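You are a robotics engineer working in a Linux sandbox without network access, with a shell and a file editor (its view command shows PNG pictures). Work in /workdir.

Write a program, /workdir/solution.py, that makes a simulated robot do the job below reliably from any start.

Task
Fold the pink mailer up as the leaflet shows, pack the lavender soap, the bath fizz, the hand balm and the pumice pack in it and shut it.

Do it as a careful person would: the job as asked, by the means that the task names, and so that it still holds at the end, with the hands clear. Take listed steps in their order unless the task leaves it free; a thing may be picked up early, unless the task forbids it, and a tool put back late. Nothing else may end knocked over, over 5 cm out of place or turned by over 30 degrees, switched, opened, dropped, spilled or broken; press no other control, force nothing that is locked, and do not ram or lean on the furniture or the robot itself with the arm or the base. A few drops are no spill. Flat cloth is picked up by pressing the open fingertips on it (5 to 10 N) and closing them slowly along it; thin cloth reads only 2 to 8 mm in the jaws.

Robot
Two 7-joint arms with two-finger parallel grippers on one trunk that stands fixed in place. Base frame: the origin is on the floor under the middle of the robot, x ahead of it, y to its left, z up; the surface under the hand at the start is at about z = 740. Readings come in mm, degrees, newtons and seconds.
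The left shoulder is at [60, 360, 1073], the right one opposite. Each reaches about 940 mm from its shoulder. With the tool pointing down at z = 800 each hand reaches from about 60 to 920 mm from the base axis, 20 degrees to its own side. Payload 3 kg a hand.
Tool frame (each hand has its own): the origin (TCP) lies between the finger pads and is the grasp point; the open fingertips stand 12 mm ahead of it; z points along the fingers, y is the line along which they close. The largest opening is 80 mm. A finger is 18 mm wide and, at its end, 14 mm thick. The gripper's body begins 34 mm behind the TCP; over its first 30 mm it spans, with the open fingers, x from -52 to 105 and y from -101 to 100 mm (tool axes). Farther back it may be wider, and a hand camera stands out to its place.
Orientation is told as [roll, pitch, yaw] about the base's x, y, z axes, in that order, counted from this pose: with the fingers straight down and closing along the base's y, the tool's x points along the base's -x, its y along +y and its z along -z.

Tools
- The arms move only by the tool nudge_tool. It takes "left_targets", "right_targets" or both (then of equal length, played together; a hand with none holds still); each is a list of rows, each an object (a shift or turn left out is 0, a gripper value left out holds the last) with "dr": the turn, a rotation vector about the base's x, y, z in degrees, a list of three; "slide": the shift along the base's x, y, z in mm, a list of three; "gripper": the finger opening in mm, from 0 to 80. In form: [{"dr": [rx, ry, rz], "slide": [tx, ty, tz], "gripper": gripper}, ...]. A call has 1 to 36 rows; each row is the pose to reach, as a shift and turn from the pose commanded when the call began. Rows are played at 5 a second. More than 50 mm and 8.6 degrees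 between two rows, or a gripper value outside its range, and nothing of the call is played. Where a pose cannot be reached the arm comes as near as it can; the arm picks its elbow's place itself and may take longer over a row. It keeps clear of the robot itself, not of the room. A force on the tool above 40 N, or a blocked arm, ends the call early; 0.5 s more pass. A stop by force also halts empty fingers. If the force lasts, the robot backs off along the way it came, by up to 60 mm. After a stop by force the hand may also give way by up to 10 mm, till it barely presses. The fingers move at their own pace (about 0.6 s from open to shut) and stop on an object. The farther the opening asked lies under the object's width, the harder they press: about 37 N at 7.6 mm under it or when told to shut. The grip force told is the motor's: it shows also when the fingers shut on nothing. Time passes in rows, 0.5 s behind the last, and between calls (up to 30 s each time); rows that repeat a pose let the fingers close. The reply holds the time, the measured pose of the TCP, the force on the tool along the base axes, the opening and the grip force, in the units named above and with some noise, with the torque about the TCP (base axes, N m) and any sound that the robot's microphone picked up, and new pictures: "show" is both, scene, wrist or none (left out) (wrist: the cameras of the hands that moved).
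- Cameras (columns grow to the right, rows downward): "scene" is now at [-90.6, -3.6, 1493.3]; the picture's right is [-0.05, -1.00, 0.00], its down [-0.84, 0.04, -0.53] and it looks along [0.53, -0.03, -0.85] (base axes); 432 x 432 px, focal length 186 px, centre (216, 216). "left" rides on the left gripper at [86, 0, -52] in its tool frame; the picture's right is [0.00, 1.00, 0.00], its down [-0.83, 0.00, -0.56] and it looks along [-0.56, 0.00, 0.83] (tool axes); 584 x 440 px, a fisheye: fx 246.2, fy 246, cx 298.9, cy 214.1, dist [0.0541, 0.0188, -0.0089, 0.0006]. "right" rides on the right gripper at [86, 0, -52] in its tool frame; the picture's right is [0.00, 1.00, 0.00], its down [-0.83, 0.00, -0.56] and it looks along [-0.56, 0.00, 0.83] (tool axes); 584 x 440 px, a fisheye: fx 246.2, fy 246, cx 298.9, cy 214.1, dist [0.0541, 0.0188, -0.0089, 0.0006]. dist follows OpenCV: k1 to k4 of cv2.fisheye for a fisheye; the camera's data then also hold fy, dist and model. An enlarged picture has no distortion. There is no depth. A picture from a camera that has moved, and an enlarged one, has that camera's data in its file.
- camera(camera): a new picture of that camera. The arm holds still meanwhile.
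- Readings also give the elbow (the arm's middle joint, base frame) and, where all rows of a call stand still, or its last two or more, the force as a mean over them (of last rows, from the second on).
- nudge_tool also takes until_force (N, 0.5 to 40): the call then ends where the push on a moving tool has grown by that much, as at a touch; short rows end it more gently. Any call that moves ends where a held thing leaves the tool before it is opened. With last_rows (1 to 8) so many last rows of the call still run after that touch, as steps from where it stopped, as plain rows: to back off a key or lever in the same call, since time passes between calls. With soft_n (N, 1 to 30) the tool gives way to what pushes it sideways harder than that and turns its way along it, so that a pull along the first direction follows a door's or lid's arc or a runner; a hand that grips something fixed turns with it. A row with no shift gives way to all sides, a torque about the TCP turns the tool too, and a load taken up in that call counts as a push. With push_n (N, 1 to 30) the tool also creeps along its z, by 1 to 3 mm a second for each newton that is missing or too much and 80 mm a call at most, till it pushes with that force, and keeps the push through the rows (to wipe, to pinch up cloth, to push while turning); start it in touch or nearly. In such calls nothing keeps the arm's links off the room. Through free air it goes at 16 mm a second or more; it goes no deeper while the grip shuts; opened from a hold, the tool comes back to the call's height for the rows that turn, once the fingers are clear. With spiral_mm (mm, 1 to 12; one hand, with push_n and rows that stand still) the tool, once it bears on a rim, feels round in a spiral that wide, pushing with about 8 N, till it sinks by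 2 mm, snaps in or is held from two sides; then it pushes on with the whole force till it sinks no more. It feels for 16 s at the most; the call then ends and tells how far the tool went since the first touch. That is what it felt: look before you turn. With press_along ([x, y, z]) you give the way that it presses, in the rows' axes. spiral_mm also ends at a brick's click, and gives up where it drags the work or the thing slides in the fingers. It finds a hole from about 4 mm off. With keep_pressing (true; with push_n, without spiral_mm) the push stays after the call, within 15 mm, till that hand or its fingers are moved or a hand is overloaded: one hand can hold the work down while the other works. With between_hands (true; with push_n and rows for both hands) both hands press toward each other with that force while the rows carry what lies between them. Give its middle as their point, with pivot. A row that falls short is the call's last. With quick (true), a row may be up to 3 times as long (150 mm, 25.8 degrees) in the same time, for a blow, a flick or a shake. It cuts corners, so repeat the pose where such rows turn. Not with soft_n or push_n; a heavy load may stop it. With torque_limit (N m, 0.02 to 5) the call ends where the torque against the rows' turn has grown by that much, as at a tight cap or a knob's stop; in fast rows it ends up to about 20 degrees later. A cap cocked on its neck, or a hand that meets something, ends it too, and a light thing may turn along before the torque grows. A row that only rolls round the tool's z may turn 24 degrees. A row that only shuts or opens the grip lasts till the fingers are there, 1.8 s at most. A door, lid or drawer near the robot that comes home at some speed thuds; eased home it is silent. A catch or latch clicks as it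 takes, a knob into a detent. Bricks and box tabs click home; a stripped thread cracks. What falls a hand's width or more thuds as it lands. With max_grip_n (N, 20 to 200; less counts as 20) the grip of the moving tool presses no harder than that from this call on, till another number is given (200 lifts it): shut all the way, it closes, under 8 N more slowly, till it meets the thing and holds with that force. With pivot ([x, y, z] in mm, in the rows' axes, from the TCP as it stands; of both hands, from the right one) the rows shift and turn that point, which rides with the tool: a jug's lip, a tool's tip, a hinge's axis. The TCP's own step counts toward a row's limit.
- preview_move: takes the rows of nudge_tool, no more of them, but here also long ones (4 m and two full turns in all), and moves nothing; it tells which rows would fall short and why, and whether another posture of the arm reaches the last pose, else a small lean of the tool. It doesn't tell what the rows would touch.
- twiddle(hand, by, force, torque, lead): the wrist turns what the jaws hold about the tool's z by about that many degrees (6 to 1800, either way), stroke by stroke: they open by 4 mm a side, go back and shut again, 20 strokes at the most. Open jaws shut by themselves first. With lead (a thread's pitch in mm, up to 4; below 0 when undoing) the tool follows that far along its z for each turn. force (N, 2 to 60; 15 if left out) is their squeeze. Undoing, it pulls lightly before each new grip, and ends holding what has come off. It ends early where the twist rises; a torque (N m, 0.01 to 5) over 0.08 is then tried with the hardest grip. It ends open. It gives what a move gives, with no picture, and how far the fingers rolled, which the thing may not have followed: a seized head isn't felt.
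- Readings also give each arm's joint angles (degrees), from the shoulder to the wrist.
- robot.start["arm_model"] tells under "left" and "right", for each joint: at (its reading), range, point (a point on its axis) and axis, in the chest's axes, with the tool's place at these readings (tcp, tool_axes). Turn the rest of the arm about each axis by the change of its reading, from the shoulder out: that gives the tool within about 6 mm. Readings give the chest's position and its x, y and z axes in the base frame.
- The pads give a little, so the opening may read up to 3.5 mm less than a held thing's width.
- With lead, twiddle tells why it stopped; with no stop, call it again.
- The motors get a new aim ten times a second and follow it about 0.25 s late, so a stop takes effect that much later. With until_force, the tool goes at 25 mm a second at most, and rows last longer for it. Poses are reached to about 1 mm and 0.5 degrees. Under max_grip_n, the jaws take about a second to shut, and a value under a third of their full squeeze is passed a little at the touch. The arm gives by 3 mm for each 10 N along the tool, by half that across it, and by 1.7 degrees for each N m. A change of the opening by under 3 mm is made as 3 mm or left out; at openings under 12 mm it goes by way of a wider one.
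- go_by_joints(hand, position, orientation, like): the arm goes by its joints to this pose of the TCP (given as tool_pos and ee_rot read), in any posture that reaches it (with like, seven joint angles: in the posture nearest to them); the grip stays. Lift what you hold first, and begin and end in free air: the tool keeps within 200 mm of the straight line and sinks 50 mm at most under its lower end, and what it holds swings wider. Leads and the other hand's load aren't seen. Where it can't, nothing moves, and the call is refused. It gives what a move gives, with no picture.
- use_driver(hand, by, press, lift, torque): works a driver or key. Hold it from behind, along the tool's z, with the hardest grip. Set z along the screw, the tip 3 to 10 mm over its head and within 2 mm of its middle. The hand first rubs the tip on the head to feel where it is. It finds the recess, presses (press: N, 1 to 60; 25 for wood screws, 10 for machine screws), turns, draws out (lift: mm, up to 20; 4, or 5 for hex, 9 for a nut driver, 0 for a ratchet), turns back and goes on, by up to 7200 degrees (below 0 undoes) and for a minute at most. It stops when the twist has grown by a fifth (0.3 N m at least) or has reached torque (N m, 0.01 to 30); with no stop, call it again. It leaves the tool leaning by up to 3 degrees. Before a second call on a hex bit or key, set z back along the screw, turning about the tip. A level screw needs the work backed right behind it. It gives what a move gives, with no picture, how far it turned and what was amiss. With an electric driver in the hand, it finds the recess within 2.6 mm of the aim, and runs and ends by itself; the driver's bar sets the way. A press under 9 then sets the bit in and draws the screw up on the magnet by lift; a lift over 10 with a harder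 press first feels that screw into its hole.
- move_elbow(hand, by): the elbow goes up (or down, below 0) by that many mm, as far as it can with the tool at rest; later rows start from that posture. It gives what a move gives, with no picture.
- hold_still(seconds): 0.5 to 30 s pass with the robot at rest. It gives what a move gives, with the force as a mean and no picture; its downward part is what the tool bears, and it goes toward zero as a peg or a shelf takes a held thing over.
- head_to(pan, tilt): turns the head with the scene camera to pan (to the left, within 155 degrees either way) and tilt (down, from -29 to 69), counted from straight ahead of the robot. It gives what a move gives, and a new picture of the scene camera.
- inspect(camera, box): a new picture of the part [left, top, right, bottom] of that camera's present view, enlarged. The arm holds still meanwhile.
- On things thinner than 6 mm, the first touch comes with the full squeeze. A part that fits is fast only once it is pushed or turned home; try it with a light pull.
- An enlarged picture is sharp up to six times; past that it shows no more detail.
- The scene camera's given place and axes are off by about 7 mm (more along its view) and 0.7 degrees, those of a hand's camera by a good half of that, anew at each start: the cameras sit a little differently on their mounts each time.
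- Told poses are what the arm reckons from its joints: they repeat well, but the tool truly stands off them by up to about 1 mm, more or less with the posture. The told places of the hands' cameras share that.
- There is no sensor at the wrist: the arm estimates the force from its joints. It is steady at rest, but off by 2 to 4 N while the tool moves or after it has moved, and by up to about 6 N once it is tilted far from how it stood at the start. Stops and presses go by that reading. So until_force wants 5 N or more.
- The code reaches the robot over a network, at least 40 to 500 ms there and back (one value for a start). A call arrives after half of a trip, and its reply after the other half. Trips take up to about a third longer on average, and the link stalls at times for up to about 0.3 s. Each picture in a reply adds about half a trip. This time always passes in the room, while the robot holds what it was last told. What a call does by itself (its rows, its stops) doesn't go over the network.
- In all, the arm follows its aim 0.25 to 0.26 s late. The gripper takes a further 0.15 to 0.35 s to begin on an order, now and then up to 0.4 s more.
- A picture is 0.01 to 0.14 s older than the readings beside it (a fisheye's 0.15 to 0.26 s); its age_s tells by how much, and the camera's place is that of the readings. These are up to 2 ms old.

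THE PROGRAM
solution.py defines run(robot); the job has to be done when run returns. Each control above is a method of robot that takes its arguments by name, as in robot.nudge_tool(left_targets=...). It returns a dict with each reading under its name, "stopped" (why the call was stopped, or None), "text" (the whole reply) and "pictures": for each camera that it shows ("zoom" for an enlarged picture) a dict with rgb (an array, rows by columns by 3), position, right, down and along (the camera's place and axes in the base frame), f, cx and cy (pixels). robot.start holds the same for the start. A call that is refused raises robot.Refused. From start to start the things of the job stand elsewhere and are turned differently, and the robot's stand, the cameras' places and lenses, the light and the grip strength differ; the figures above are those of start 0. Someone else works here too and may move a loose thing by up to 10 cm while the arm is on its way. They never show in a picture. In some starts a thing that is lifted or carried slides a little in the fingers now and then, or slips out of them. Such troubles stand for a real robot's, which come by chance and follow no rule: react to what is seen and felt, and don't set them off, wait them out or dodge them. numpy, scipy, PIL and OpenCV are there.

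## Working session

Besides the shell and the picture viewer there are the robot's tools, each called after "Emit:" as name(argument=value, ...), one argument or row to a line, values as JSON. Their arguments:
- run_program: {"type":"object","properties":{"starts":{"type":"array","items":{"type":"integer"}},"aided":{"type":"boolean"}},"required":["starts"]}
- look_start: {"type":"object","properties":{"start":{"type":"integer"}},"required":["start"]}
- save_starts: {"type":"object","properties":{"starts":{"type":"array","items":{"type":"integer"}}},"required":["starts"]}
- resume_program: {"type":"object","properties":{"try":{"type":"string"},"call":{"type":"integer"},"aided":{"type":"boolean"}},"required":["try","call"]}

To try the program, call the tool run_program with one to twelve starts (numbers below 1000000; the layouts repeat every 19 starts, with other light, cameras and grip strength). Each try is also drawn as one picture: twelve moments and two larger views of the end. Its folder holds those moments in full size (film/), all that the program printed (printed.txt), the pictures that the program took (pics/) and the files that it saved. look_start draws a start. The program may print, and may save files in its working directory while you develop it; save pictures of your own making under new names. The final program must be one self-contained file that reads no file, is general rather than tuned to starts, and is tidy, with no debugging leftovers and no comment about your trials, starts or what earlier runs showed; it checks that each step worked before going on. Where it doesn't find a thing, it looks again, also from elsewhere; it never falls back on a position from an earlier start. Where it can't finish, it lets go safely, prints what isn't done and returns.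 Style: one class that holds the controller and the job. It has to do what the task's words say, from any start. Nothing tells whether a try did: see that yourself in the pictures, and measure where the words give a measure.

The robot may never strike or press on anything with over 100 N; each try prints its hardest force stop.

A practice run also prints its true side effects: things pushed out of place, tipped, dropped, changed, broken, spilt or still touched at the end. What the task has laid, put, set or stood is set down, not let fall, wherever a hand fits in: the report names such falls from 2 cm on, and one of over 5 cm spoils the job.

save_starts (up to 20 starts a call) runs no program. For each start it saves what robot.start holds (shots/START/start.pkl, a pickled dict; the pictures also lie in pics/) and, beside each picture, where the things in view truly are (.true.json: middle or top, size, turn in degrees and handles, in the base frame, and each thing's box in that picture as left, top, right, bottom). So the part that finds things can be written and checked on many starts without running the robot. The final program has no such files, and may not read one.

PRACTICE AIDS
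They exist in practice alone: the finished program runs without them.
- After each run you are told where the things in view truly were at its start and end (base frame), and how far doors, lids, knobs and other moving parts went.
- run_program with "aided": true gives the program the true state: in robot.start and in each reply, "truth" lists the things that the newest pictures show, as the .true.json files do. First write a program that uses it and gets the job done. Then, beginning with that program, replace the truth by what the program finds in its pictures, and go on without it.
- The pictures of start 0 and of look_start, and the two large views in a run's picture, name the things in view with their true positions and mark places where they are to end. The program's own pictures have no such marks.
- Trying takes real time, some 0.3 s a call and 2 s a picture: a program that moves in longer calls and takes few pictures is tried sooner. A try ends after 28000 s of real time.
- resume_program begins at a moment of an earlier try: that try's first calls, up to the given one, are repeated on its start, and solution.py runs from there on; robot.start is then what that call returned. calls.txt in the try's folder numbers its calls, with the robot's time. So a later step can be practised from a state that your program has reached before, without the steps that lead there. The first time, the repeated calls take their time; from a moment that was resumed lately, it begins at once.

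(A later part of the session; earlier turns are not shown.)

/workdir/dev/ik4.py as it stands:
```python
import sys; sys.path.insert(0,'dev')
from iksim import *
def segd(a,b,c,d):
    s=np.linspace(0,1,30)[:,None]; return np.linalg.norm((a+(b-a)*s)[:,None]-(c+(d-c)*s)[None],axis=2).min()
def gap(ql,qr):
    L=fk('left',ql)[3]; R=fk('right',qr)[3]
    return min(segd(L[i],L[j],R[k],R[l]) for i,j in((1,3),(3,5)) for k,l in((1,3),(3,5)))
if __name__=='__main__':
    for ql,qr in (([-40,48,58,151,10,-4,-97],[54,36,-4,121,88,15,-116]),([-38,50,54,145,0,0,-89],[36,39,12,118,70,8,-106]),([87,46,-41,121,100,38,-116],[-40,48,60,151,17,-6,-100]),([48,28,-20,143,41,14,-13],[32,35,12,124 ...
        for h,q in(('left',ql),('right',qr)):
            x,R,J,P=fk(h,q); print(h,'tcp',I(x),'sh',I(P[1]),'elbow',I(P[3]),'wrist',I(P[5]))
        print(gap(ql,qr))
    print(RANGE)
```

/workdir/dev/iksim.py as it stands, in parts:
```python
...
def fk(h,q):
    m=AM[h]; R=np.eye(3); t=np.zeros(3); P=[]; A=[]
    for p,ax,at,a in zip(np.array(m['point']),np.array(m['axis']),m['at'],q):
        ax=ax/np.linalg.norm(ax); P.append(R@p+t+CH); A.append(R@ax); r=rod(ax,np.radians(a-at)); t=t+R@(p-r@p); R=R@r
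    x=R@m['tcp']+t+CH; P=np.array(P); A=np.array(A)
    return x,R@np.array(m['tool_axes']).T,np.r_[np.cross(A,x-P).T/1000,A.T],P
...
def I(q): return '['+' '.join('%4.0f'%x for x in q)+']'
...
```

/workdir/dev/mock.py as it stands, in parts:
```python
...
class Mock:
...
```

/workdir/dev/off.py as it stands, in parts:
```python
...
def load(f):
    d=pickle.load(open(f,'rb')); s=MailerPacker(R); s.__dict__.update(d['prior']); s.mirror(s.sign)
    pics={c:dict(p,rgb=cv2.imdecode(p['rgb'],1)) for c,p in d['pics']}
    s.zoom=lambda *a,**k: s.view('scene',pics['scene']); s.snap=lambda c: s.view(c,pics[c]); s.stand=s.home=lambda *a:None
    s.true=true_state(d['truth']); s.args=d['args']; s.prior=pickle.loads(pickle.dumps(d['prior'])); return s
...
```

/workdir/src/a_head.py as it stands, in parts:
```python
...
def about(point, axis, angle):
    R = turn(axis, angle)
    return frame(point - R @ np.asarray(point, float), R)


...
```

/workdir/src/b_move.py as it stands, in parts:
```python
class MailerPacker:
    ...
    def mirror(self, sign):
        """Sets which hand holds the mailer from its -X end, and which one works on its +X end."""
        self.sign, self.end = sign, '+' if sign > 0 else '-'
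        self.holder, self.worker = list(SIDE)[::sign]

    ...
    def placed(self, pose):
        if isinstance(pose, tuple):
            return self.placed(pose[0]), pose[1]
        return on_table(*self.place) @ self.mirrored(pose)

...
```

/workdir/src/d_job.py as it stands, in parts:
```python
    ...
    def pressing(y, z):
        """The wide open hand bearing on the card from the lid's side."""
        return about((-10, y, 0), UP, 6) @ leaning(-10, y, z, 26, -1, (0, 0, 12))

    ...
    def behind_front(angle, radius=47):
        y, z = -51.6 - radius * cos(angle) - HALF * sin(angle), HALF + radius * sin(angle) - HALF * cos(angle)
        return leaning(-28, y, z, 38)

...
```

```bash
cd /workdir; for r in runs/069* runs/076*; do grep -E 'fold_back_ear|steady_lid' $r/log.txt | grep -v '^#\|^==' | sed -E 's/ q\[[^]]*\]//; s/^ *[0-9]+ t[0-9]+ //' | awk -v r=$(basename $r) '/steady_lid/{sub(/^[^ ]* /,""); st=$0; sub(/^.*F\[/,"F[",st)} /fold_back_ear/{n++; k=(n-1)%6; sub(/^[^ ]* /,""); if(k==1){a=$0; sub(/.*box/,"",a)} if(k==3){b=$0; sub(/.*box/,"",b)} if(k==4){print r, int((n-1)/6), "|", a, "|", b, "|", $0}}' | sed -E 's/fe[+-]=/fe/g; s/be[+-]=/be/g; s/  +/ /g' | cut -c1-230; done
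```

```text
069_start0 0 | [-3 -4 1 -1] be113 fe103 ba=87 | [-2 -3 1 -0] be56 fe85 | L[121 25 25.9] F[2 -2 -2] w80 box[-2 -2 1 -0] be148 fe85 ba=86 
069_start0 1 | [-1 -1 2 1] be110 fe114 fr=89 | [0 -2 2 -0] fr=89 be54 | R[120 24 26.3] F[1 -2 1] w80 box[-1 -0 1 1] be147 fe83 fr=88 
069_start1 0 | [-4 -11 0 -1] be107 fe93 li=-5 ba=90 | [-2 -9 1 -1] be52 li=-4 fe84 | L[131 27 26.3] F[28 -4 1] w80 box[-11 -3 1 1] be116 fe84 wi-=8 
069_start1 1 | [-1 -1 2 0] fe114 be109 fr=89 | [-0 -2 2 -0] fr=89 be53 | R[121 24 26.5] F[-1 0 1] w80 box[-1 0 2 1] be145 fe83 fr=88 
069_start14 0 | [-6 -14 1 -2] be94 wi-=3 li=-4 ba=88 | [-1 -11 1 -1] be46 li=-3 fe85 | R[131 27 26.4] F[28 -5 -1] w80 box[-11 -4 1 2] be114 fe85 wi+=12 
069_start14 1 | [-3 -2 2 0] be104 fe106 fr=89 | [-2 -2 2 -0] fr=89 be52 | L[120 24 26.5] F[2 -2 -0] w80 box[-2 -0 1 1] be144 fe84 fr=88 
069_start6 0 | [-2 -7 1 -1] be115 fe98 li=-7 ba=92 | [-0 -5 1 -0] be57 li=-5 fe84 | L[121 24 25.6] F[2 -3 -1] w80 box[-1 -2 1 1] be149 fe84 wi-=-6 li=-5 ba=91 
069_start6 1 | [-2 -1 2 0] fe110 be106 fr=89 | [-1 -2 2 -0] fr=89 be52 | R[121 24 25.6] F[2 -0 1] w80 box[-2 -1 1 1] be145 fe84 fr=88 
069_start7 0 | [-6 -11 0 -3] be95 li=-4 ba=88 | [-1 -7 1 -1] be47 fe86 | L[121 23 24.9] F[1 -1 2] w80 box[0 -5 1 0] be150 fe86 wi-=-3 ba=88 
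069_start7 1 | [-2 -1 2 0] be104 fe107 fr=89 | [-1 -2 2 0] fr=89 be51 | R[121 23 25.9] F[-1 -1 -0] w80 box[-2 -1 1 1] be145 fe84 fr=88 
069_start8 0 | [-8 -13 0 -4] li=-6 ba=90 | [-2 -8 1 -1] be44 li=-4 fe83 | R[129 26 26.6] F[29 -6 1] w80 box[-12 1 1 2] be111 fe83 wi+=10 li=-3 
069_start9 0 | [-1 -3 1 -1] be115 fe106 li=-7 ba=92 | [-1 -2 1 -0] be57 li=-6 fe85 | L[120 24 25.4] F[1 -1 -2] w80 box[-0 -1 1 1] be148 fe85 wi-=-3 li=-6 ba=92 
069_start9 1 | [-1 -1 2 1] be109 fe111 fr=89 | [0 -2 2 0] fr=89 be54 | R[121 25 25.9] F[2 -2 2] w80 box[-0 -0 1 1] be148 fe82 fr=87 
076_start10 0 | [-6 -15 1 -3] li=-5 ba=89 | [-1 -10 1 -0] be44 li=-4 fe85 | L[130 26 26.4] F[30 -5 -1] w79.4 box[-11 -3 1 2] be114 fe85 wi-=9 
076_start10 1 | [-1 1 2 0] fe112 be106 fr=89 | [-0 1 2 -0] fr=89 be52 | R[121 24 25.8] F[1 -2 -1] w79.6 box[-1 2 1 1] be143 fe83 fr=88 
076_start11 0 | [-10 -18 1 -5] be53 wi-=3 fe86 li=-10 ba=92 | [-1 -10 1 -0] be25 li=-5 fe86 | R[131 23 27.3] F[28 -9 9] w74.7 box[-14 8 1 1] be96 fe86 li=-4 
076_start12 0 | [-3 -10 1 -1] be110 fe95 li=-7 ba=92 | [-1 -8 0 -0] be54 li=-6 fe85 | L[132 27 26.3] F[28 -3 -2] w79.8 box[-12 -1 1 2] be112 fe85 wi-=9 li=-4 
076_start12 1 | [-3 -1 2 1] fe110 be106 in-=87 fr=89 | [-1 -2 2 -0] in-=87 fr=89 be52 | R[120 24 25.9] F[3 -2 -0] w79.8 box[-2 0 1 1] be144 fe84 in-=87 fr=88 
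076_start13 0 | [-1 -6 0 -1] be123 fe106 li=-5 ba=90 | [1 -5 1 -0] be62 li=-4 fe87 | L[118 24 23.8] F[3 -3 -0] w79.8 box[1 -2 0 1] be151 fe87 wi-=-4 li=-3 ba=90 
076_start13 1 | [-2 1 2 0] fe114 be107 fr=89 | [-1 0 2 -0] fr=89 be53 | R[120 24 25.9] F[0 1 -2] w79.5 box[-2 1 1 0] be144 fe85 fr=88 
076_start15 0 | [-10 -20 0 -7] be21 wi+=3 fe85 li=-10 ba=92 | [-1 -12 1 -1] be20 fe85 | L[120 24 26.5] F[2 -2 -1] w79.8 box[-1 1 1 1] be146 fe85 wi-=-5 li=-7 ba=94 
076_start15 1 | [-2 0 2 0] fe110 be106 fr=89 | [-0 0 2 -0] fr=89 be52 | R[121 24 25.8] F[2 0 2] w79.8 box[-2 1 1 1] be144 fe84 fr=88 
076_start16 0 | [-4 -10 0 -2] be106 fe93 li=-5 ba=90 | [-1 -8 0 -1] be54 li=-5 fe85 | L[131 27 26.5] F[29 -4 -1] w79.8 box[-11 -3 1 2] be115 fe85 wi-=9 
076_start16 1 | [-2 -1 2 0] be106 fe110 fr=89 | [-1 -1 2 -0] fr=89 be52 | R[120 25 26.6] F[2 -2 -2] w79.8 box[-2 1 2 1] be144 fe82 fr=88 
076_start18 0 | [-5 -13 1 -2] be95 li=-5 ba=90 | [-2 -10 1 -1] be46 li=-5 fe84 | R[131 26 26.1] F[29 -3 -2] w79.9 box[-10 -2 1 2] be115 fe84 wi+=10 li=-4 
076_start18 1 | [-3 -1 2 0] be106 fe109 fr=89 | [-2 -2 2 -0] fr=89 be51 | L[120 24 25.8] F[1 -3 1] w79.9 box[-3 -0 1 1] be144 fe83 fr=88 
076_start3 0 | [-8 -18 0 -5] be48 fe87 li=-10 ba=92 | [-0 -12 1 -1] be23 li=-4 fe87 | R[131 24 28.3] F[29 -11 7] w74.8 box[-12 8 2 2] be96 fe87 li=-4 
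076_start4 0 | [-10 -19 0 -7] be21 wi+=3 fe85 li=-12 ba=93 | [-2 -11 1 -0] be20 fe85 | L[130 23 28.0] F[30 -9 7] w74.8 box[-14 9 1 1] be96 fe84 li=-4 
076_start7 0 | [-9 -21 1 -6] be21 fe85 li=-10 ba=92 | [-1 -10 0 -1] be18 li=-4 fe85 | L[130 23 26.4] F[26 -8 7] w73.7 box[-13 10 2 2] be96 fe85 li=-3 
076_start7 1 | [0 -1 1 -0] be115 fe111 li=-5 ba=91 | [0 -1 1 -0] be59 li=-5 fe85 | L[121 25 26.0] F[0 0 1] w79.8 box[1 0 1 1] be149 fe85 li=-5 ba=91 
076_start7 2 | [-3 -1 2 1] be103 fe106 fr=89 | [-2 -2 2 -0] fr=89 be51 | R[121 25 25.8] F[-0 0 -0] w79.8 box[-3 0 1 2] be144 fe84 fr=88 
076_start8 0 | [-9 -22 1 -6] be24 fe82 li=-9 ba=91 | [-1 -13 1 -0] be23 li=-3 fe82 | R[131 23 28.5] F[27 -12 12] w73.6 box[-13 7 2 2] be96 fe82 li=-4 
```

```bash
cd /workdir; awk '/== 3 /,/== end/' runs/076_start17/log.txt | grep -v 'let_go\|prise_base\|tidied' | cut -c1-300 | sed 's/; the commanded pose is now the measured one//; s/(the readings are from after the stop)//' | head -70
```

```text
== 3 raise the front and back walls call 74 t=120
 75 t125 get_under_front:952 R[-28 -138 167.9] F[2 -0 -1] w0.0 box[-0 1 1 0]  
# f06 get_under_front:954 ok=1 seen 0.83 n585 cpu0.1 at[472 -68 -1] err[0.4 -0.2 -0.3] 
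 80 t133 get_under_front:960 L[-10 70 13.7] F[-2 1 1] w80.0 box[-0 0 1 0]  
 90 t163 get_under_front:965 R[-28 -88 23.0] F[2 1 -0] w0.0 box[0 -0 19 0] ba=21 fr=3 ou-=3 
 91 t168 get_under_front:967 R[-28 -80 40.9] F[2 0 -3] w0.0 box[0 1 23 -0] ba=26 fr=3 
 92 t172 get_under_front:968 L[-10 4 59.9] F[-2 1 -1] w80.0 box[-1 2 23 -0] fr=3 ba=25 
 93 t176 get_under_front:970 L[-9 2 9.0] F[-4 -2 17] w79.8 R[-28 -89 26.1] F[3 -2 -7] w0.0 box[-0 -1 3 0] fr=42 ba=19 
 94 t179 pin_front:976 R[-28 -70 42.1] F[1 -1 -1] w0.0 q[1 21 24] box[2 11 3 1] fr=62 ba=17 NOTE stopped in row 9 (left hand): the force on the tool passed its limit at 40 N 
    q [16 40 31 127 41 -1 -88] [1 21 24 144 88 26 -152]
!! FAILED raise the front and back walls RuntimeError('stopped in row 9 (left hand): the force on the tool passed its limit at 40 N ')
 98 t187 home:440 R[-38 -269 279.2] F[2 1 -1] w16.0 box[2 11 1 1] fr=34 ba=16 
103 t198 home:440 L[-49 390 278.0] F[0 2 -0] w80.0 box[2 14 16 1] fr=34 ba=17 
# f07 insist:1298 ok=1 seen 0.93 n534 cpu2.3 at[475 -50 -0] err[0.2 -2.3 -0.4] fr=32/34(0.9) ba=17/17(0.0)
107 t205 get_under_front:952 R[-28 -137 168.7] F[3 -0 -1] w0.0 box[-0 2 16 0] fr=34 ba=17 
# f08 get_under_front:954 ok=1 seen 0.79 n532 cpu0.2 at[475 -50 -0] err[0.3 -2.0 -0.4] B=18/?(0.0) fr=32/34(0.9) ba=17/17(0.0)
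112 t212 get_under_front:960 L[-10 70 14.6] F[-2 3 0] w80.0 box[-0 2 16 0] ba=17 fr=34 
113 t214 get_under_front:964 L[-11 70 7.3] F[-2 3 1] w80.0 box[-0 2 16 0] ba=17 fr=34 TOUCH
114 t216 get_under_front:964 L[-10 70 6.8] F[-4 3 18] w80.0 box[-0 2 16 0] ba=17 fr=34 
115 t218 get_under_front:965 R[-28 -88 21.9] F[2 1 -0] w0.0 box[-0 2 16 0] ba=17 fr=34 ou-=3 
116 t222 get_under_front:967 R[-28 -80 40.1] F[2 -1 -2] w0.0 box[-0 4 20 0] ba=23 fr=34 ou-=3 
117 t226 get_under_front:968 L[-9 3 59.7] F[-2 4 0] w80.0 box[-0 4 21 0] fr=34 ba=22 
118 t230 get_under_front:970 L[-9 4 6.8] F[-4 1 14] w80.0 R[-28 -90 26.1] F[3 -1 -1] w0.0 box[-0 -3 0 0] fr=50 ba=14 
119 t235 pin_front:976 R[-28 -26 30.3] F[3 -6 5] w0.0 q[28 24 4] box[-0 -1 0 0] fr=136 ba=14 fe-=-3 fe+=-3 
120 t236 pin_front:977 R[-28 -26 29.7] F[2 -6 5] w0.0 q[28 24 4] box[-0 -1 0 0] fr=137 ba=14 fe-=-5 fe+=-5 NOTE right hand out of reach, approached as far as the arm can: row 2 (row 2: the arm would meet the other arm; short by 3.0 mm and 0.0 degrees)
    q [17 40 30 126 54 -0 -100] [28 24 4 138 97 30 -150]
!! FAILED raise the front and back walls RuntimeError('the right hand could not reach its pose')
124 t246 home:440 R[-43 -280 278.1] F[2 1 -2] w16.0 box[-0 -1 0 0] ba=14 fr=77 
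128 t254 home:440 L[-47 380 280.3] F[-1 1 -0] w80.0 box[-1 4 16 0] fr=77 ba=17 
# f09 insist:1298 ok=1 seen 0.88 n567 cpu2.2 at[475 -48 -0] err[0.3 -2.5 -0.4] fr=75/77(0.6) ba=17/17(0.0)
132 t261 get_under_front:952 R[-27 -135 166.9] F[2 0 0] w0.0 box[-0 2 16 0] fr=77 ba=17 
# f10 get_under_front:954 ok=1 seen 0.77 n525 cpu0.1 at[475 -48 -0] err[0.4 -2.6 -0.3] B=18/?(0.0) fr=76/77(0.7) ba=18/17(0.0)
137 t268 get_under_front:960 L[-10 70 13.7] F[-0 3 0] w80.0 box[-0 2 16 0] ba=17 fr=77 
138 t271 get_under_front:964 L[-10 70 7.3] F[-0 2 1] w80.0 box[-0 3 17 0] ba=18 fr=77 TOUCH
139 t272 get_under_front:964 L[-10 70 6.8] F[-3 2 19] w80.0 box[-0 2 16 0] ba=18 fr=77 
140 t275 get_under_front:965 R[-28 -89 22.9] F[2 1 -0] w0.0 box[-0 2 16 0] ba=18 fr=77 ou-=3 
141 t278 get_under_front:968 L[-10 3 59.6] F[-2 3 -1] w80.0 box[-0 3 16 0] fr=77 ba=18 
142 t283 get_under_front:970 L[-10 4 6.9] F[-4 -0 12] w79.8 R[-28 -90 26.5] F[2 -0 -0] w0.0 box[-0 -4 0 0] fr=77 ba=14 
143 t290 pin_front:976 R[-28 -34 36.4] F[1 -2 3] w0.0 q[-36 48 58] box[-0 1 0 0] fr=123 ba=14 NOTE stopped in row 19 (left hand): the arm was blocked (hand on something outside)
    q [18 39 30 126 55 0 -101] [-36 48 58 148 16 -6 -97]
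!! FAILED raise the front and back walls RuntimeError('stopped in row 19 (left hand): the arm was blocked (hand on something outside)')
147 t297 home:440 R[-33 -156 252.7] F[2 0 0] w16.0 q[-121 29 135] box[3 13 0 -0] fr=77 ba=17 
152 t311 home:440 L[-47 376 279.9] F[-2 0 -2] w80.0 box[3 17 17 -0] fr=77 ba=18 
# f11 insist:1298 ok=1 seen 0.89 n570 cpu2.4 at[479 -32 -1] err[0.4 -2.4 -0.2] fr=75/77(0.6) ba=18/18(0.0)
156 t319 get_under_front:952 R[-28 -138 168.1] F[2 0 -0] w0.0 box[-0 2 17 0] fr=77 ba=18 
# f12 get_under_front:954 ok=1 seen 0.78 n535 cpu0.2 at[479 -33 -1] err[0.4 -2.5 -0.1] B=19/?(0.0) fr=76/77(0.7) ba=19/18(0.0)
161 t326 get_under_front:960 L[-10 69 14.4] F[0 3 0] w80.0 box[-0 3 17 0] ba=18 fr=77 
162 t328 get_under_front:964 L[-10 70 7.5] F[-0 3 1] w80.0 box[-0 3 17 0] ba=18 fr=77 TOUCH
163 t330 get_under_front:964 L[-10 70 7.0] F[-2 3 18] w80.0 box[-0 3 17 0] ba=18 fr=77 
164 t332 get_under_front:965 R[-29 -88 21.5] F[1 -1 -1] w0.0 box[-0 2 17 0] ba=18 fr=77 
165 t335 get_under_front:968 L[-10 3 59.4] F[-1 2 -1] w80.0 box[-0 3 17 0] fr=77 ba=18 
166 t340 get_under_front:970 L[-10 4 6.8] F[-5 1 15] w79.8 R[-28 -89 26.8] F[1 2 0] w0.0 box[-0 -3 0 0] fr=77 ba=13 
167 t346 pin_front:976 R[-29 -38 39.5] F[3 -1 -1] w0.0 q[-34 48 59] box[0 7 1 -1] fr=109 ba=15 NOTE stopped in row 17 (left hand): the arm was blocked (hand on something outside)
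    q [16 39 30 126 60 1 -107] [-34 48 59 147 22 -6 -101]
!! FAILED raise the front and back walls RuntimeError('stopped in row 17 (left hand): the arm was blocked (hand on something outside)')
171 t353 home:440 R[-34 -164 252.7] F[3 0 -2] w16.0 q[-121 28 136] box[2 21 0 -2] fr=77 ba=18 
176 t366 home:440 L[-53 361 279.3] F[-1 1 -0] w80.0 box[3 24 17 -1] fr=77 ba=18 
== end call 176 t=366
```

```bash
cd /workdir; for s in 12 13; do echo "## $s"; awk '/== 3 /,/== 4/' runs/076_start$s/log.txt | grep -B2 -A1 'FAILED' | cut -c1-300 | sed 's/; the commanded pose is now the measured one//; s/(the readings are from after the stop)//'; done; echo; for r in runs/076*; do echo "$r $(grep -m1 -B1 pin_front $r/log.txt | cut -c1-200 | sed -E 's/^ *[0-9]+ t[0-9]+ [a-z_]+:[0-9]+//' | tr '\n' '|')"; done
```

```text
## 12
 86 t129 pin_front:977 L[-27 -22 29.4] F[2 1 5] w0.0 q[-38 49 57] box[0 8 0 -0] fr=133 ba=15 NOTE stopped in row 4 (left hand): the arm was blocked (hand on something outside)
    q [-38 49 57 150 10 -6 -96] [18 41 32 126 52 -4 -95]
!! FAILED raise the front and back walls RuntimeError('stopped in row 4 (left hand): the arm was blocked (hand on something outside)')
 87 t130 let_go:459 L[-28 -22 28.4] F[3 2 5] w16.1 box[2 10 0 0] fr=132 ba=16 
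--
110 t175 pin_front:976 L[-28 -31 35.3] F[1 -1 2] w0.0 q[29 22 2] box[-1 -1 0 0] fr=128 ba=14 NOTE left hand out of reach, approached as far as the arm can: row 18 (row 18: the arm would meet the other arm; short by 4.0 mm and 0.0 degrees)
    q [29 22 2 140 95 32 -150] [17 40 32 126 61 -3 -104]
!! FAILED raise the front and back walls RuntimeError('the left hand could not reach its pose')
111 t176 let_go:459 L[-28 -31 36.1] F[3 1 5] w15.9 box[-1 -1 0 0] fr=127 ba=14 
## 13
105 t152 pin_front:976 L[-28 -60 43.8] F[-0 -1 -0] w0.0 q[-36 46 53] box[4 16 2 -1] fr=67 ba=17 NOTE stopped in row 12 (right hand): the force on the tool passed its limit at 40 N 
    q [-36 46 53 135 17 8 -100] [15 46 24 112 23 10 -78]
!! FAILED raise the front and back walls RuntimeError('stopped in row 12 (right hand): the force on the tool passed its limit at 40 N ')
106 t153 let_go:459 L[-28 -60 43.7] F[0 -2 0] w16.0 box[4 16 2 -1] fr=67 ba=17 

runs/076_start10  R[-9 4 7.4] F[-3 -2 16] w80.1 L[-28 -89 25.3] F[-1 -2 -6] w0.0 box[1 6 1 -0] fr=42 ba=17 | L[-29 -22 30.3] F[-0 -4 5] w0.0 q[-23 42 32] box[1 9 0 -0] fr=131 ba=16 |
runs/076_start11  L[-10 3 9.0] F[-1 -3 17] w79.5 R[-28 -89 25.5] F[0 -2 -1] w0.0 box[-0 0 3 -0] fr=43 ba=18 | R[-28 -23 30.3] F[0 -3 6] w0.0 q[-31 45 41] box[1 4 0 -0] fr=135 ba=15 |
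runs/076_start12  R[-9 3 9.5] F[-1 -4 17] w79.8 L[-28 -89 25.4] F[2 3 -0] w0.0 box[-0 0 3 0] fr=41 ba=19 | L[-28 -23 30.5] F[5 -1 6] w0.0 q[-38 49 57] box[0 4 0 -0] fr=134 ba=15 |
runs/076_start13  R[-9 2 10.5] F[-2 -3 15] w80.1 L[-28 -89 26.1] F[1 -0 -4] w0.0 box[3 -0 5 0] fr=38 ba=21 | L[-28 -60 43.8] F[-0 -1 -0] w0.0 q[-36 46 53] box[4 16 2 -1] fr=67 ba=17 NOTE stopped in row 12 (right hand): the force on the tool passed its limit at 40 N (the readings are fr|
runs/076_start15  R[-9 3 8.7] F[-0 -4 19] w79.8 L[-28 -89 25.5] F[1 -2 -4] w0.0 box[-0 0 3 -0] fr=42 ba=18 | L[-28 -23 30.3] F[-2 -2 4] w0.0 q[-38 49 56] box[-0 4 0 -0] fr=135 ba=15 |
runs/076_start16  R[-9 4 8.5] F[-3 -3 17] w79.8 L[-28 -89 25.5] F[2 -2 -4] w0.0 box[-1 0 2 -0] fr=43 ba=18 | L[-28 -23 30.1] F[0 -3 4] w0.0 q[-30 47 38] box[-1 4 0 -0] fr=135 ba=15 |
runs/076_start17  L[-9 2 9.0] F[-4 -2 17] w79.8 R[-28 -89 26.1] F[3 -2 -7] w0.0 box[-0 -1 3 0] fr=42 ba=19 | R[-28 -70 42.1] F[1 -1 -1] w0.0 q[1 21 24] box[2 11 3 1] fr=62 ba=17 NOTE stopped in row 9 (left hand): the force on the tool passed its limit at 40 N (the readings are from aft|
runs/076_start18  L[-9 4 8.1] F[-4 -3 17] w79.9 R[-27 -89 26.0] F[-3 -1 -5] w0.0 box[-1 3 2 -0] fr=41 ba=18 | R[-28 -23 30.0] F[-3 -2 5] w0.0 q[-25 43 33] box[-1 7 0 -1] fr=133 ba=15 |
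runs/076_start3  L[-9 3 9.7] F[-0 -4 20] w80.0 R[-28 -90 25.7] F[1 -1 -4] w0.0 box[-1 -1 3 -0] fr=40 ba=19 | R[-28 -23 30.5] F[1 -3 3] w0.0 q[-36 51 46] box[-1 3 0 -1] fr=135 ba=14 |
runs/076_start4  R[-10 2 9.3] F[1 -4 19] w79.9 L[-28 -89 25.6] F[-1 0 -4] w0.0 box[0 1 3 -0] fr=40 ba=19 | L[-28 -23 30.1] F[0 -1 4] w0.0 q[-32 46 43] box[0 5 0 -0] fr=134 ba=15 |
runs/076_start7  R[-9 2 9.5] F[1 -5 17] w79.8 L[-28 -89 26.0] F[0 -3 -4] w0.0 box[-0 0 4 -0] fr=39 ba=21 | L[-28 -22 30.3] F[3 -4 4] w0.0 q[-38 49 55] box[0 6 0 -0] fr=133 ba=15 |
runs/076_start8  L[-9 4 7.9] F[0 -2 16] w80.0 R[-28 -89 26.1] F[0 -3 -2] w0.0 box[-0 3 2 0] fr=41 ba=17 | R[-28 -22 30.4] F[-2 -2 4] w0.0 q[-35 48 45] box[-0 7 0 0] fr=132 ba=15 |
```

```bash
cd /workdir; cat > dev/ik8.py <<'E'
import sys; sys.path.insert(0,'dev')
from ik4 import *
def parts(h,q):
    x,R,J,P=fk(h,q); A=J[3:].T
    return dict(e=P[3],w=P[5],a6=A[5],a5=A[4],j7=P[6],tool=R[:,2],tcp=x,p5=P[4])
D=[('contact',[-40,48,58,151,10,-4,-97],[54,36,-4,121,88,15,-116]),('contact',[-38,50,54,145,0,0,-89],[36,39,12,118,70,8,-106]),('near',[-37,49,55,144,6,1,-93],[54,38,-8,117,84,18,-112]),('near',[-38,47,56,144,10,2,-97],[64,40,-19,117,89,25,-113]),
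('meet',[17,40,30,126,54,0,-100],[28,24,4,138,97,30,-150]),('meet',[29,22,2,140,95,32,-150],[17,40,32,126,61,-3,-104]),
('block',[18,39,30,126,55,0,-101],[-36,48,58,148,16,-6,-97]),('block',[16,39,30,126,60,1,-107],[-34,48,59,147,22,-6,-101]),('block',[-38,49,57,150,10,-6,-96],[18,41,32,126,52,-4,-95]),('block',[87,46,-41,121,100,38,-116],[-40,48,60,151,17,-6,-100]),
('jolt',[16,40,31,127,41,-1,-88],[1,21,24,144,88,26,-152]),('jolt',[-36,46,53,135,17,8,-100],[15,46,24,112,23,10,-78])]
if __name__=='__main__':
  for n,ql,qr in D:
    L,R=parts('left',ql),parts('right',qr)
    print(n,'gap %.0f'%gap(ql,qr),'L w',I(L['w']),'a6',L['a6'].round(1),'j7',I(L['j7']),'| R w',I(R['w']),'a6',R['a6'].round(1),'j7',I(R['j7']),' '.join('%.0f'%np.linalg.norm(L['w']+a*80*L['a6']-R['w']-b*80*R['a6']) for a in(1,0,-1) for b in(1,0,-1)))
E
python3 dev/ik8.py
```

```text
contact gap 219 L w [ 350  226  952] a6 [-0.1  0.8 -0.6] j7 [ 434  163  862] | R w [ 367    8  960] a6 [0.5 0.7 0.4] j7 [ 447    8  847] 247 287 342 174 219 280 110 161 230
contact gap 233 L w [ 384  233  938] a6 [ 0.   0.8 -0.6] j7 [ 468  161  854] | R w [ 393    0  952] a6 [0.4 0.8 0.4] j7 [ 481   12  845] 253 302 363 179 233 300 114 174 246
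near gap 224 L w [ 390  224  946] a6 [-0.   0.8 -0.6] j7 [ 474  157  858] | R w [ 402    1  961] a6 [0.5 0.8 0.4] j7 [ 487    5  851] 251 293 349 177 224 286 111 164 233
near gap 228 L w [ 395  227  957] a6 [-0.1  0.8 -0.6] j7 [ 481  166  866] | R w [ 403   -1  957] a6 [0.5 0.8 0.4] j7 [ 484    3  845] 251 296 353 178 228 292 114 172 243
meet gap 188 L w [ 372   34  948] a6 [-0.3  0.9 -0.4] j7 [ 461   10  843] | R w [ 400 -147  989] a6 [0.9 0.4 0.3] j7 [ 444 -143  858] 269 266 286 191 188 216 116 112 157
meet gap 189 L w [ 396  158  996] a6 [-0.9  0.4 -0.3] j7 [ 440  151  864] | R w [ 363  -23  953] a6 [0.4 0.8 0.4] j7 [ 451   -8  847] 162 217 284 115 189 266 115 192 271
block gap 233 L w [ 369   28  954] a6 [-0.3  0.9 -0.4] j7 [ 458    3  851] | R w [ 360 -205  956] a6 [0.1 0.8 0.6] j7 [ 449 -148  865] 255 304 364 177 233 299 104 169 244
block gap 229 L w [ 380   39  954] a6 [-0.4  0.8 -0.4] j7 [ 466   22  847] | R w [ 360 -189  961] a6 [0.2 0.8 0.6] j7 [ 447 -137  867] 250 297 355 175 229 295 108 172 245
block gap 237 L w [ 351  219  947] a6 [-0.1  0.8 -0.6] j7 [ 437  157  858] | R w [ 355  -18  946] a6 [0.2 0.9 0.4] j7 [ 447   10  847] 246 304 370 172 237 309 107 182 260
block gap 221 L w [ 377    2  958] a6 [-0.5  0.8 -0.4] j7 [ 458   -3  845] | R w [ 349 -217  960] a6 [0.2 0.8 0.6] j7 [ 435 -162  867] 235 283 342 166 221 287 112 174 247
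jolt gap 246 L w [ 368   37  947] a6 [-0.1  0.9 -0.4] j7 [ 460   -4  851] | R w [ 397 -202 1001] a6 [0.9 0.4 0.3] j7 [ 438 -198  869] 319 324 348 243 246 273 171 169 202
jolt gap 292 L w [ 453  238  966] a6 [-0.2  0.8 -0.6] j7 [ 542  188  872] | R w [ 471  -52  937] a6 [-0.1  0.9  0.4] j7 [ 563    4  850] 287 354 426 219 292 369 163 241 320
```

View /workdir/runs/076_start17/film.png

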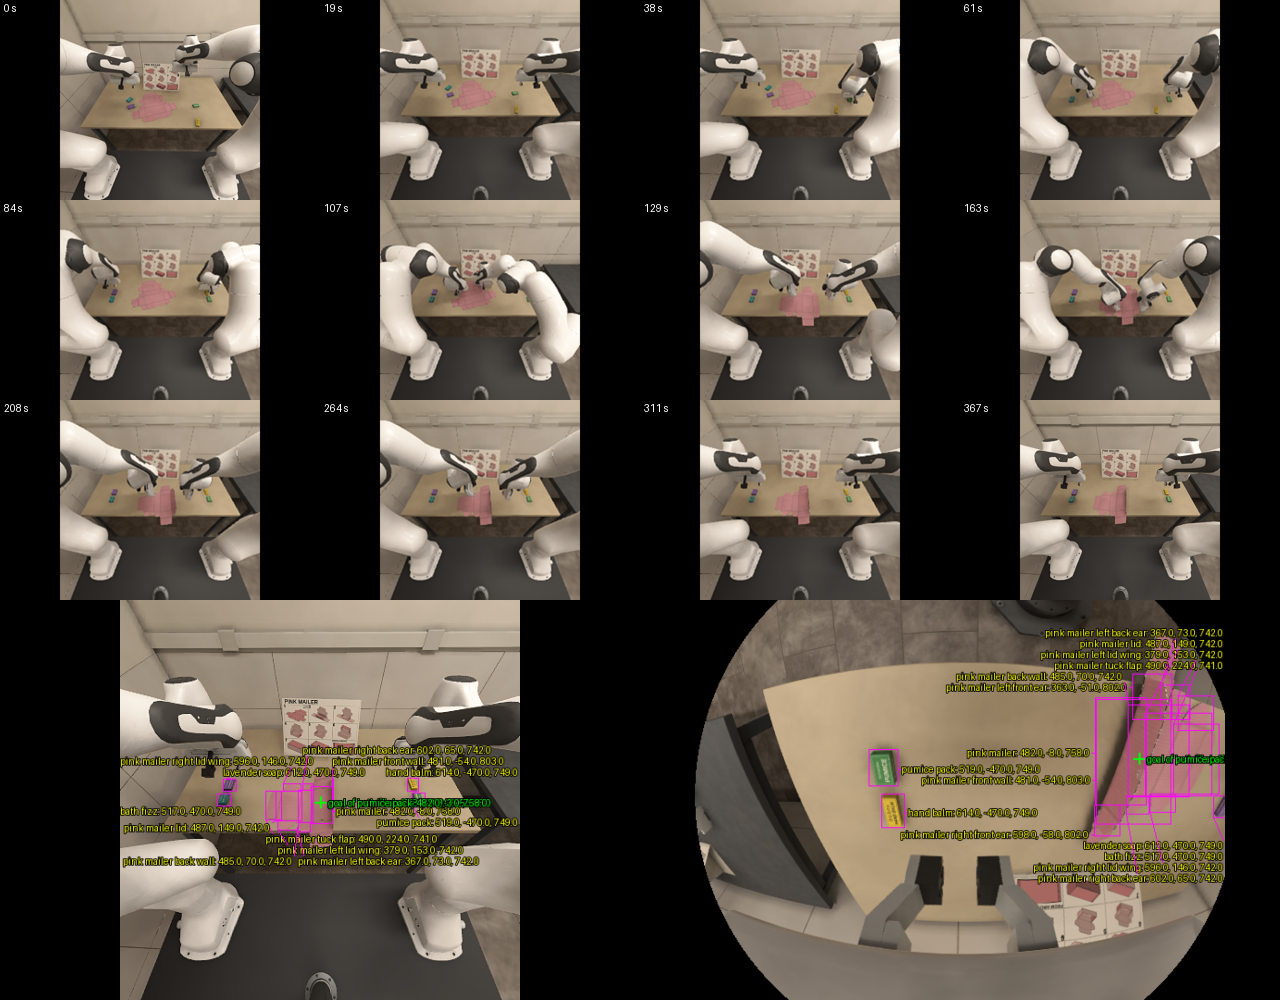

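```bash
cd /workdir; cat > dev/ik9.py <<'E'
import sys; sys.path.insert(0,'dev')
from ik8 import *
G,C=load(); mv=G['moved']; about=G['about']; Y=G['Y_AXIS']; fr=G['frame']
def solve(h,q,M):
    q=np.array(q,float)
    for _ in range(8): q=ik(h,q,M[:3,3],M[:3,:3])
    return q
def family(h,q,M,q3s):
    out=[]; q=solve(h,q,M)
    for d in(1,-1):
        p=q.copy(); n0=None
        for _ in range(140):
            n=np.linalg.svd(fk(h,p)[2])[2][-1]
            n*=np.sign(n@n0) if n0 is not None else d*np.sign(n[2]); n0=n; p=ik(h,p+1.5*n,M[:3,3],M[:3,:3]); out.append(p)
    out=np.array([p for p in out if -30<p[5] and np.linalg.norm(fk(h,p)[0]-M[:3,3])<1])
    return [out[np.abs(out[:,4]-v).argmin()] for v in q3s]
def bulge(h,q):
    p=parts(h,q); s=-1 if h=='left' else 1
    return np.array([p['w']+s*80*p['a6']+(p['e']-p['w'])*t for t in(0,.15,.3)]+[p['w']+s*40*p['a6'],p['w']])
def dist(ql,qr): return np.linalg.norm(bulge('left',ql)[:,None]-bulge('right',qr)[None],axis=2).min()
print([int(dist(a,b)) for _,a,b in D])
for x in(430,478,574):
  m=Mock(); s=C(m); s.place=np.array((x,67,-179.)); s.mirror(-1)
  H=family('right',[18,41,32,126,52,-4,-95],s.placed(C.pressing(5,7)),(40,60,88))
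  for dx,lean in((0,0),(56,0),(56,10),(56,18),(70,18)):
    M=C.behind_front(139); c=mv(M,(-7.5,0,11.5)); M=fr((dx,0,0))@about(c,Y,lean)@M
    W=family('left',[-38,49,57,150,10,-6,-96],s.placed(M),(-20,15,50,95))
    print(x,dx,lean,' | '.join('q3=%.0f q6=%.0f: '%(w[2],w[5])+' '.join('%.0f'%dist(w,h) for h in H) for w in W))
E
python3 dev/ik9.py
```

```text
[110, 113, 111, 113, 106, 107, 104, 108, 106, 112, 165, 163]
430 0 0 q3=49 q6=-13: 153 146 156 | q3=59 q6=-13: 112 96 102 | q3=67 q6=-14: 113 81 63 | q3=74 q6=-30: 128 100 84
430 56 0 q3=50 q6=-5: 149 130 127 | q3=56 q6=-5: 125 96 81 | q3=60 q6=-3: 145 111 80 | q3=2 q6=32: 151 119 97
430 56 10 q3=54 q6=8: 163 138 126 | q3=55 q6=8: 148 115 92 | q3=49 q6=15: 166 132 99 | q3=-46 q6=60: 171 139 111
430 56 18 q3=57 q6=18: 179 150 132 | q3=54 q6=18: 168 134 107 | q3=40 q6=27: 186 151 117 | q3=-57 q6=76: 162 130 103
430 70 18 q3=57 q6=20: 185 155 134 | q3=53 q6=20: 178 143 114 | q3=36 q6=29: 196 161 129 | q3=-57 q6=78: 168 135 107
478 0 0 q3=50 q6=-6: 151 144 149 | q3=57 q6=-6: 111 96 97 | q3=61 q6=-4: 110 82 66 | q3=10 q6=29: 125 99 82
478 56 0 q3=51 q6=2: 148 130 125 | q3=54 q6=1: 124 98 84 | q3=51 q6=6: 143 111 87 | q3=-28 q6=45: 149 121 103
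478 56 10 q3=55 q6=15: 161 138 127 | q3=52 q6=14: 147 117 98 | q3=39 q6=22: 164 132 107 | q3=-51 q6=68: 156 128 107
478 56 18 q3=57 q6=25: 177 151 135 | q3=50 q6=24: 167 136 114 | q3=29 q6=34: 184 152 127 | q3=-58 q6=82: 152 122 102
478 70 18 q3=57 q6=26: 184 156 139 | q3=49 q6=26: 177 146 123 | q3=25 q6=37: 194 163 138 | q3=-59 q6=83: 158 129 108
574 0 0 q3=51 q6=7: 147 142 143 | q3=51 q6=6: 108 97 94 | q3=43 q6=13: 104 84 72 | q3=-37 q6=53: 117 98 83
574 56 0 q3=52 q6=14: 142 128 122 | q3=46 q6=14: 121 101 90 | q3=31 q6=22: 135 112 96 | q3=-43 q6=60: 138 116 101
574 56 10 q3=55 q6=27: 157 139 130 | q3=44 q6=26: 143 121 107 | q3=19 q6=36: 157 133 116 | q3=-54 q6=77: 133 115 101
574 56 18 q3=57 q6=37: 172 153 140 | q3=42 q6=36: 163 141 125 | q3=10 q6=48: 173 150 135 | q3=-58 q6=87: 132 112 99
574 70 18 q3=57 q6=39: 179 158 145 | q3=41 q6=38: 173 150 134 | q3=8 q6=50: 180 157 141 | q3=-57 q6=88: 137 116 103
```

```bash
cd /workdir; for r in runs/076*; do grep -E 'latch_side|== (7|10) ' $r/log.txt | sed -E 's/ q\[[^]]*\]//' | awk -v r=$(basename $r) '/^==/{if(o)print o; o=r" S"$2":"; next} /:1154|:1156/{match($0,/ [0-9.]+\] F/); z=substr($0,RSTART,RLENGTH-3); match($0,/F\[[^]]*\]/); f=substr($0,RSTART,RLENGTH); sub(/.* /,"",f); sub(/\]/,"",f); i="90"; if(match($0,/in[+-]=[0-9]+/))i=substr($0,RSTART+4,RLENGTH-4); o=o (($0~/:1154/)?" |":"") z"/"f"N/"i; } /click/{o=o"*"} END{print o}' | cut -c1-200; done; grep -h -B1 'FAILED p' runs/076*/log.txt | cut -c1-200
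```

```text
076_start10 S7: | 17.0/24N/109 16.6/22N/102 | 16.3/27N/104 14.8/18N/90*
076_start10 S10: | 17.0/22N/108 17.0/18N/107 | 16.6/24N/107 14.6/15N/90*
076_start11 S7: | 8.3/2N/90 9.5/2N/90 | 10.8/9N/90 9.2/1N/90 | 6.3/2N/90 9.2/1N/90 | 6.6/2N/90 8.9/0N/90 | 9.2/10N/90 8.7/2N/90 | 6.4/1N/90 8.7/0N/90 | 8.2/2N/90 9.3/1N/90 | 11.7/10N/90 8.8/2N/90 | 6.
076_start12 S7: | 14.5/19N/87* 14.5/17N/87
076_start12 S10: | 14.9/0N/87* | 27.0/2N/87 | 14.8/18N/87 14.9/14N/87
076_start13 S7: | 17.2/25N/106 16.9/23N/109 | 16.2/27N/102 14.9/19N/90*
076_start13 S10: | 21.3/-1N/110 | 26.7/-1N/109 | 17.1/21N/109 17.1/19N/108 | 16.4/23N/103 14.8/14N/90*
076_start15 S7: | 17.3/24N/109 17.3/21N/108 | 16.5/25N/101 15.2/16N/90*
076_start15 S10: | 16.8/27N/109 16.7/24N/108 | 15.7/25N/99* 14.8/17N/90
076_start16 S7: | 17.2/24N/109 17.3/22N/108 | 15.7/26N/98* 15.0/16N/90
076_start16 S10: | 14.6/15N/90* 14.7/13N/90

076_start18 S7: | 17.0/22N/109 17.0/20N/108 | 15.8/27N/98* 14.9/15N/90
076_start18 S10: | 14.9/20N/90* 14.6/14N/90
076_start3 S7: | 7.8/-0N/90 9.1/-0N/90 | 10.7/6N/90 9.6/-1N/90 | 5.9/-2N/90 8.6/-2N/90 | 6.3/1N/90 8.8/-0N/90 | 10.1/9N/90 9.2/-1N/90 | 6.4/-0N/90 9.0/0N/90 | 8.2/-2N/90 9.4/-4N/90 | 10.2/5N/90 9.4/-0
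076_start4 S7: | 8.7/0N/90 8.7/0N/90 | 10.0/5N/90 9.6/-0N/90 | 6.5/0N/90 8.8/0N/90 | 6.2/1N/90 8.9/1N/90 | 9.6/13N/90 8.9/-1N/90 | 6.0/1N/90 9.1/-1N/90 | 8.7/0N/90 9.3/0N/90 | 10.5/6N/90 9.4/0N/90 | 6
076_start7 S7: | 17.1/23N/109 14.8/16N/90*
076_start7 S10: | 14.2/16N/90* 14.3/11N/90
076_start8 S7: | 8.7/2N/90 9.6/2N/90 | 10.8/9N/90 9.4/3N/90 | 6.6/3N/90 9.1/2N/90 | 6.7/2N/90 9.1/2N/90 | 9.9/13N/90 8.9/3N/90 | 6.6/2N/90 9.2/1N/90 | 9.2/5N/90 9.4/2N/90 | 7.3/3N/90 9.2/1N/90 | 6.5/2
 32 t40 pick:784 L[-193 -95 7.5] F[-2 -1 2] w0.0 q[-53 -41 123] box[-0 2 0 -0]  
!! FAILED put the gifts aside RuntimeError('the lavender soap is not between the fingers')
--
 41 t59 pick:784 R[332 -61 7.4] F[-0 1 0] w0.3 box[-0 0 0 -0]  
!! FAILED put the gifts aside RuntimeError('the hand balm is not between the fingers')
--
    q [-2 30 -8 125 9 26 -18] [5 -28 0 153 -0 55 5]
!! FAILED pack the lavender soap RuntimeError('stopped in row 1 (left hand): the held thing left the tool; the commanded pose is now the measured one')
--
 40 t47 pick:783 L[-189 -197 18.3] F[1 0 0] w64.1 box[-3 1 0 -0]  TOUCH
!! FAILED put the gifts aside RuntimeError('the fingers met something')
--
 41 t47 pick:784 L[-73 -434 7.8] F[-0 1 1] w0.0 box[1 -0 0 -0]  
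!! FAILED put the gifts aside RuntimeError('the lavender soap is not between the fingers')
--
237 t376 pick:784 L[-467 152 6.8] F[-0 -1 0] w0.0 box[0 -3 0 0]  
!! FAILED pack the bath fizz RuntimeError('the bath fizz is not between the fingers')
```

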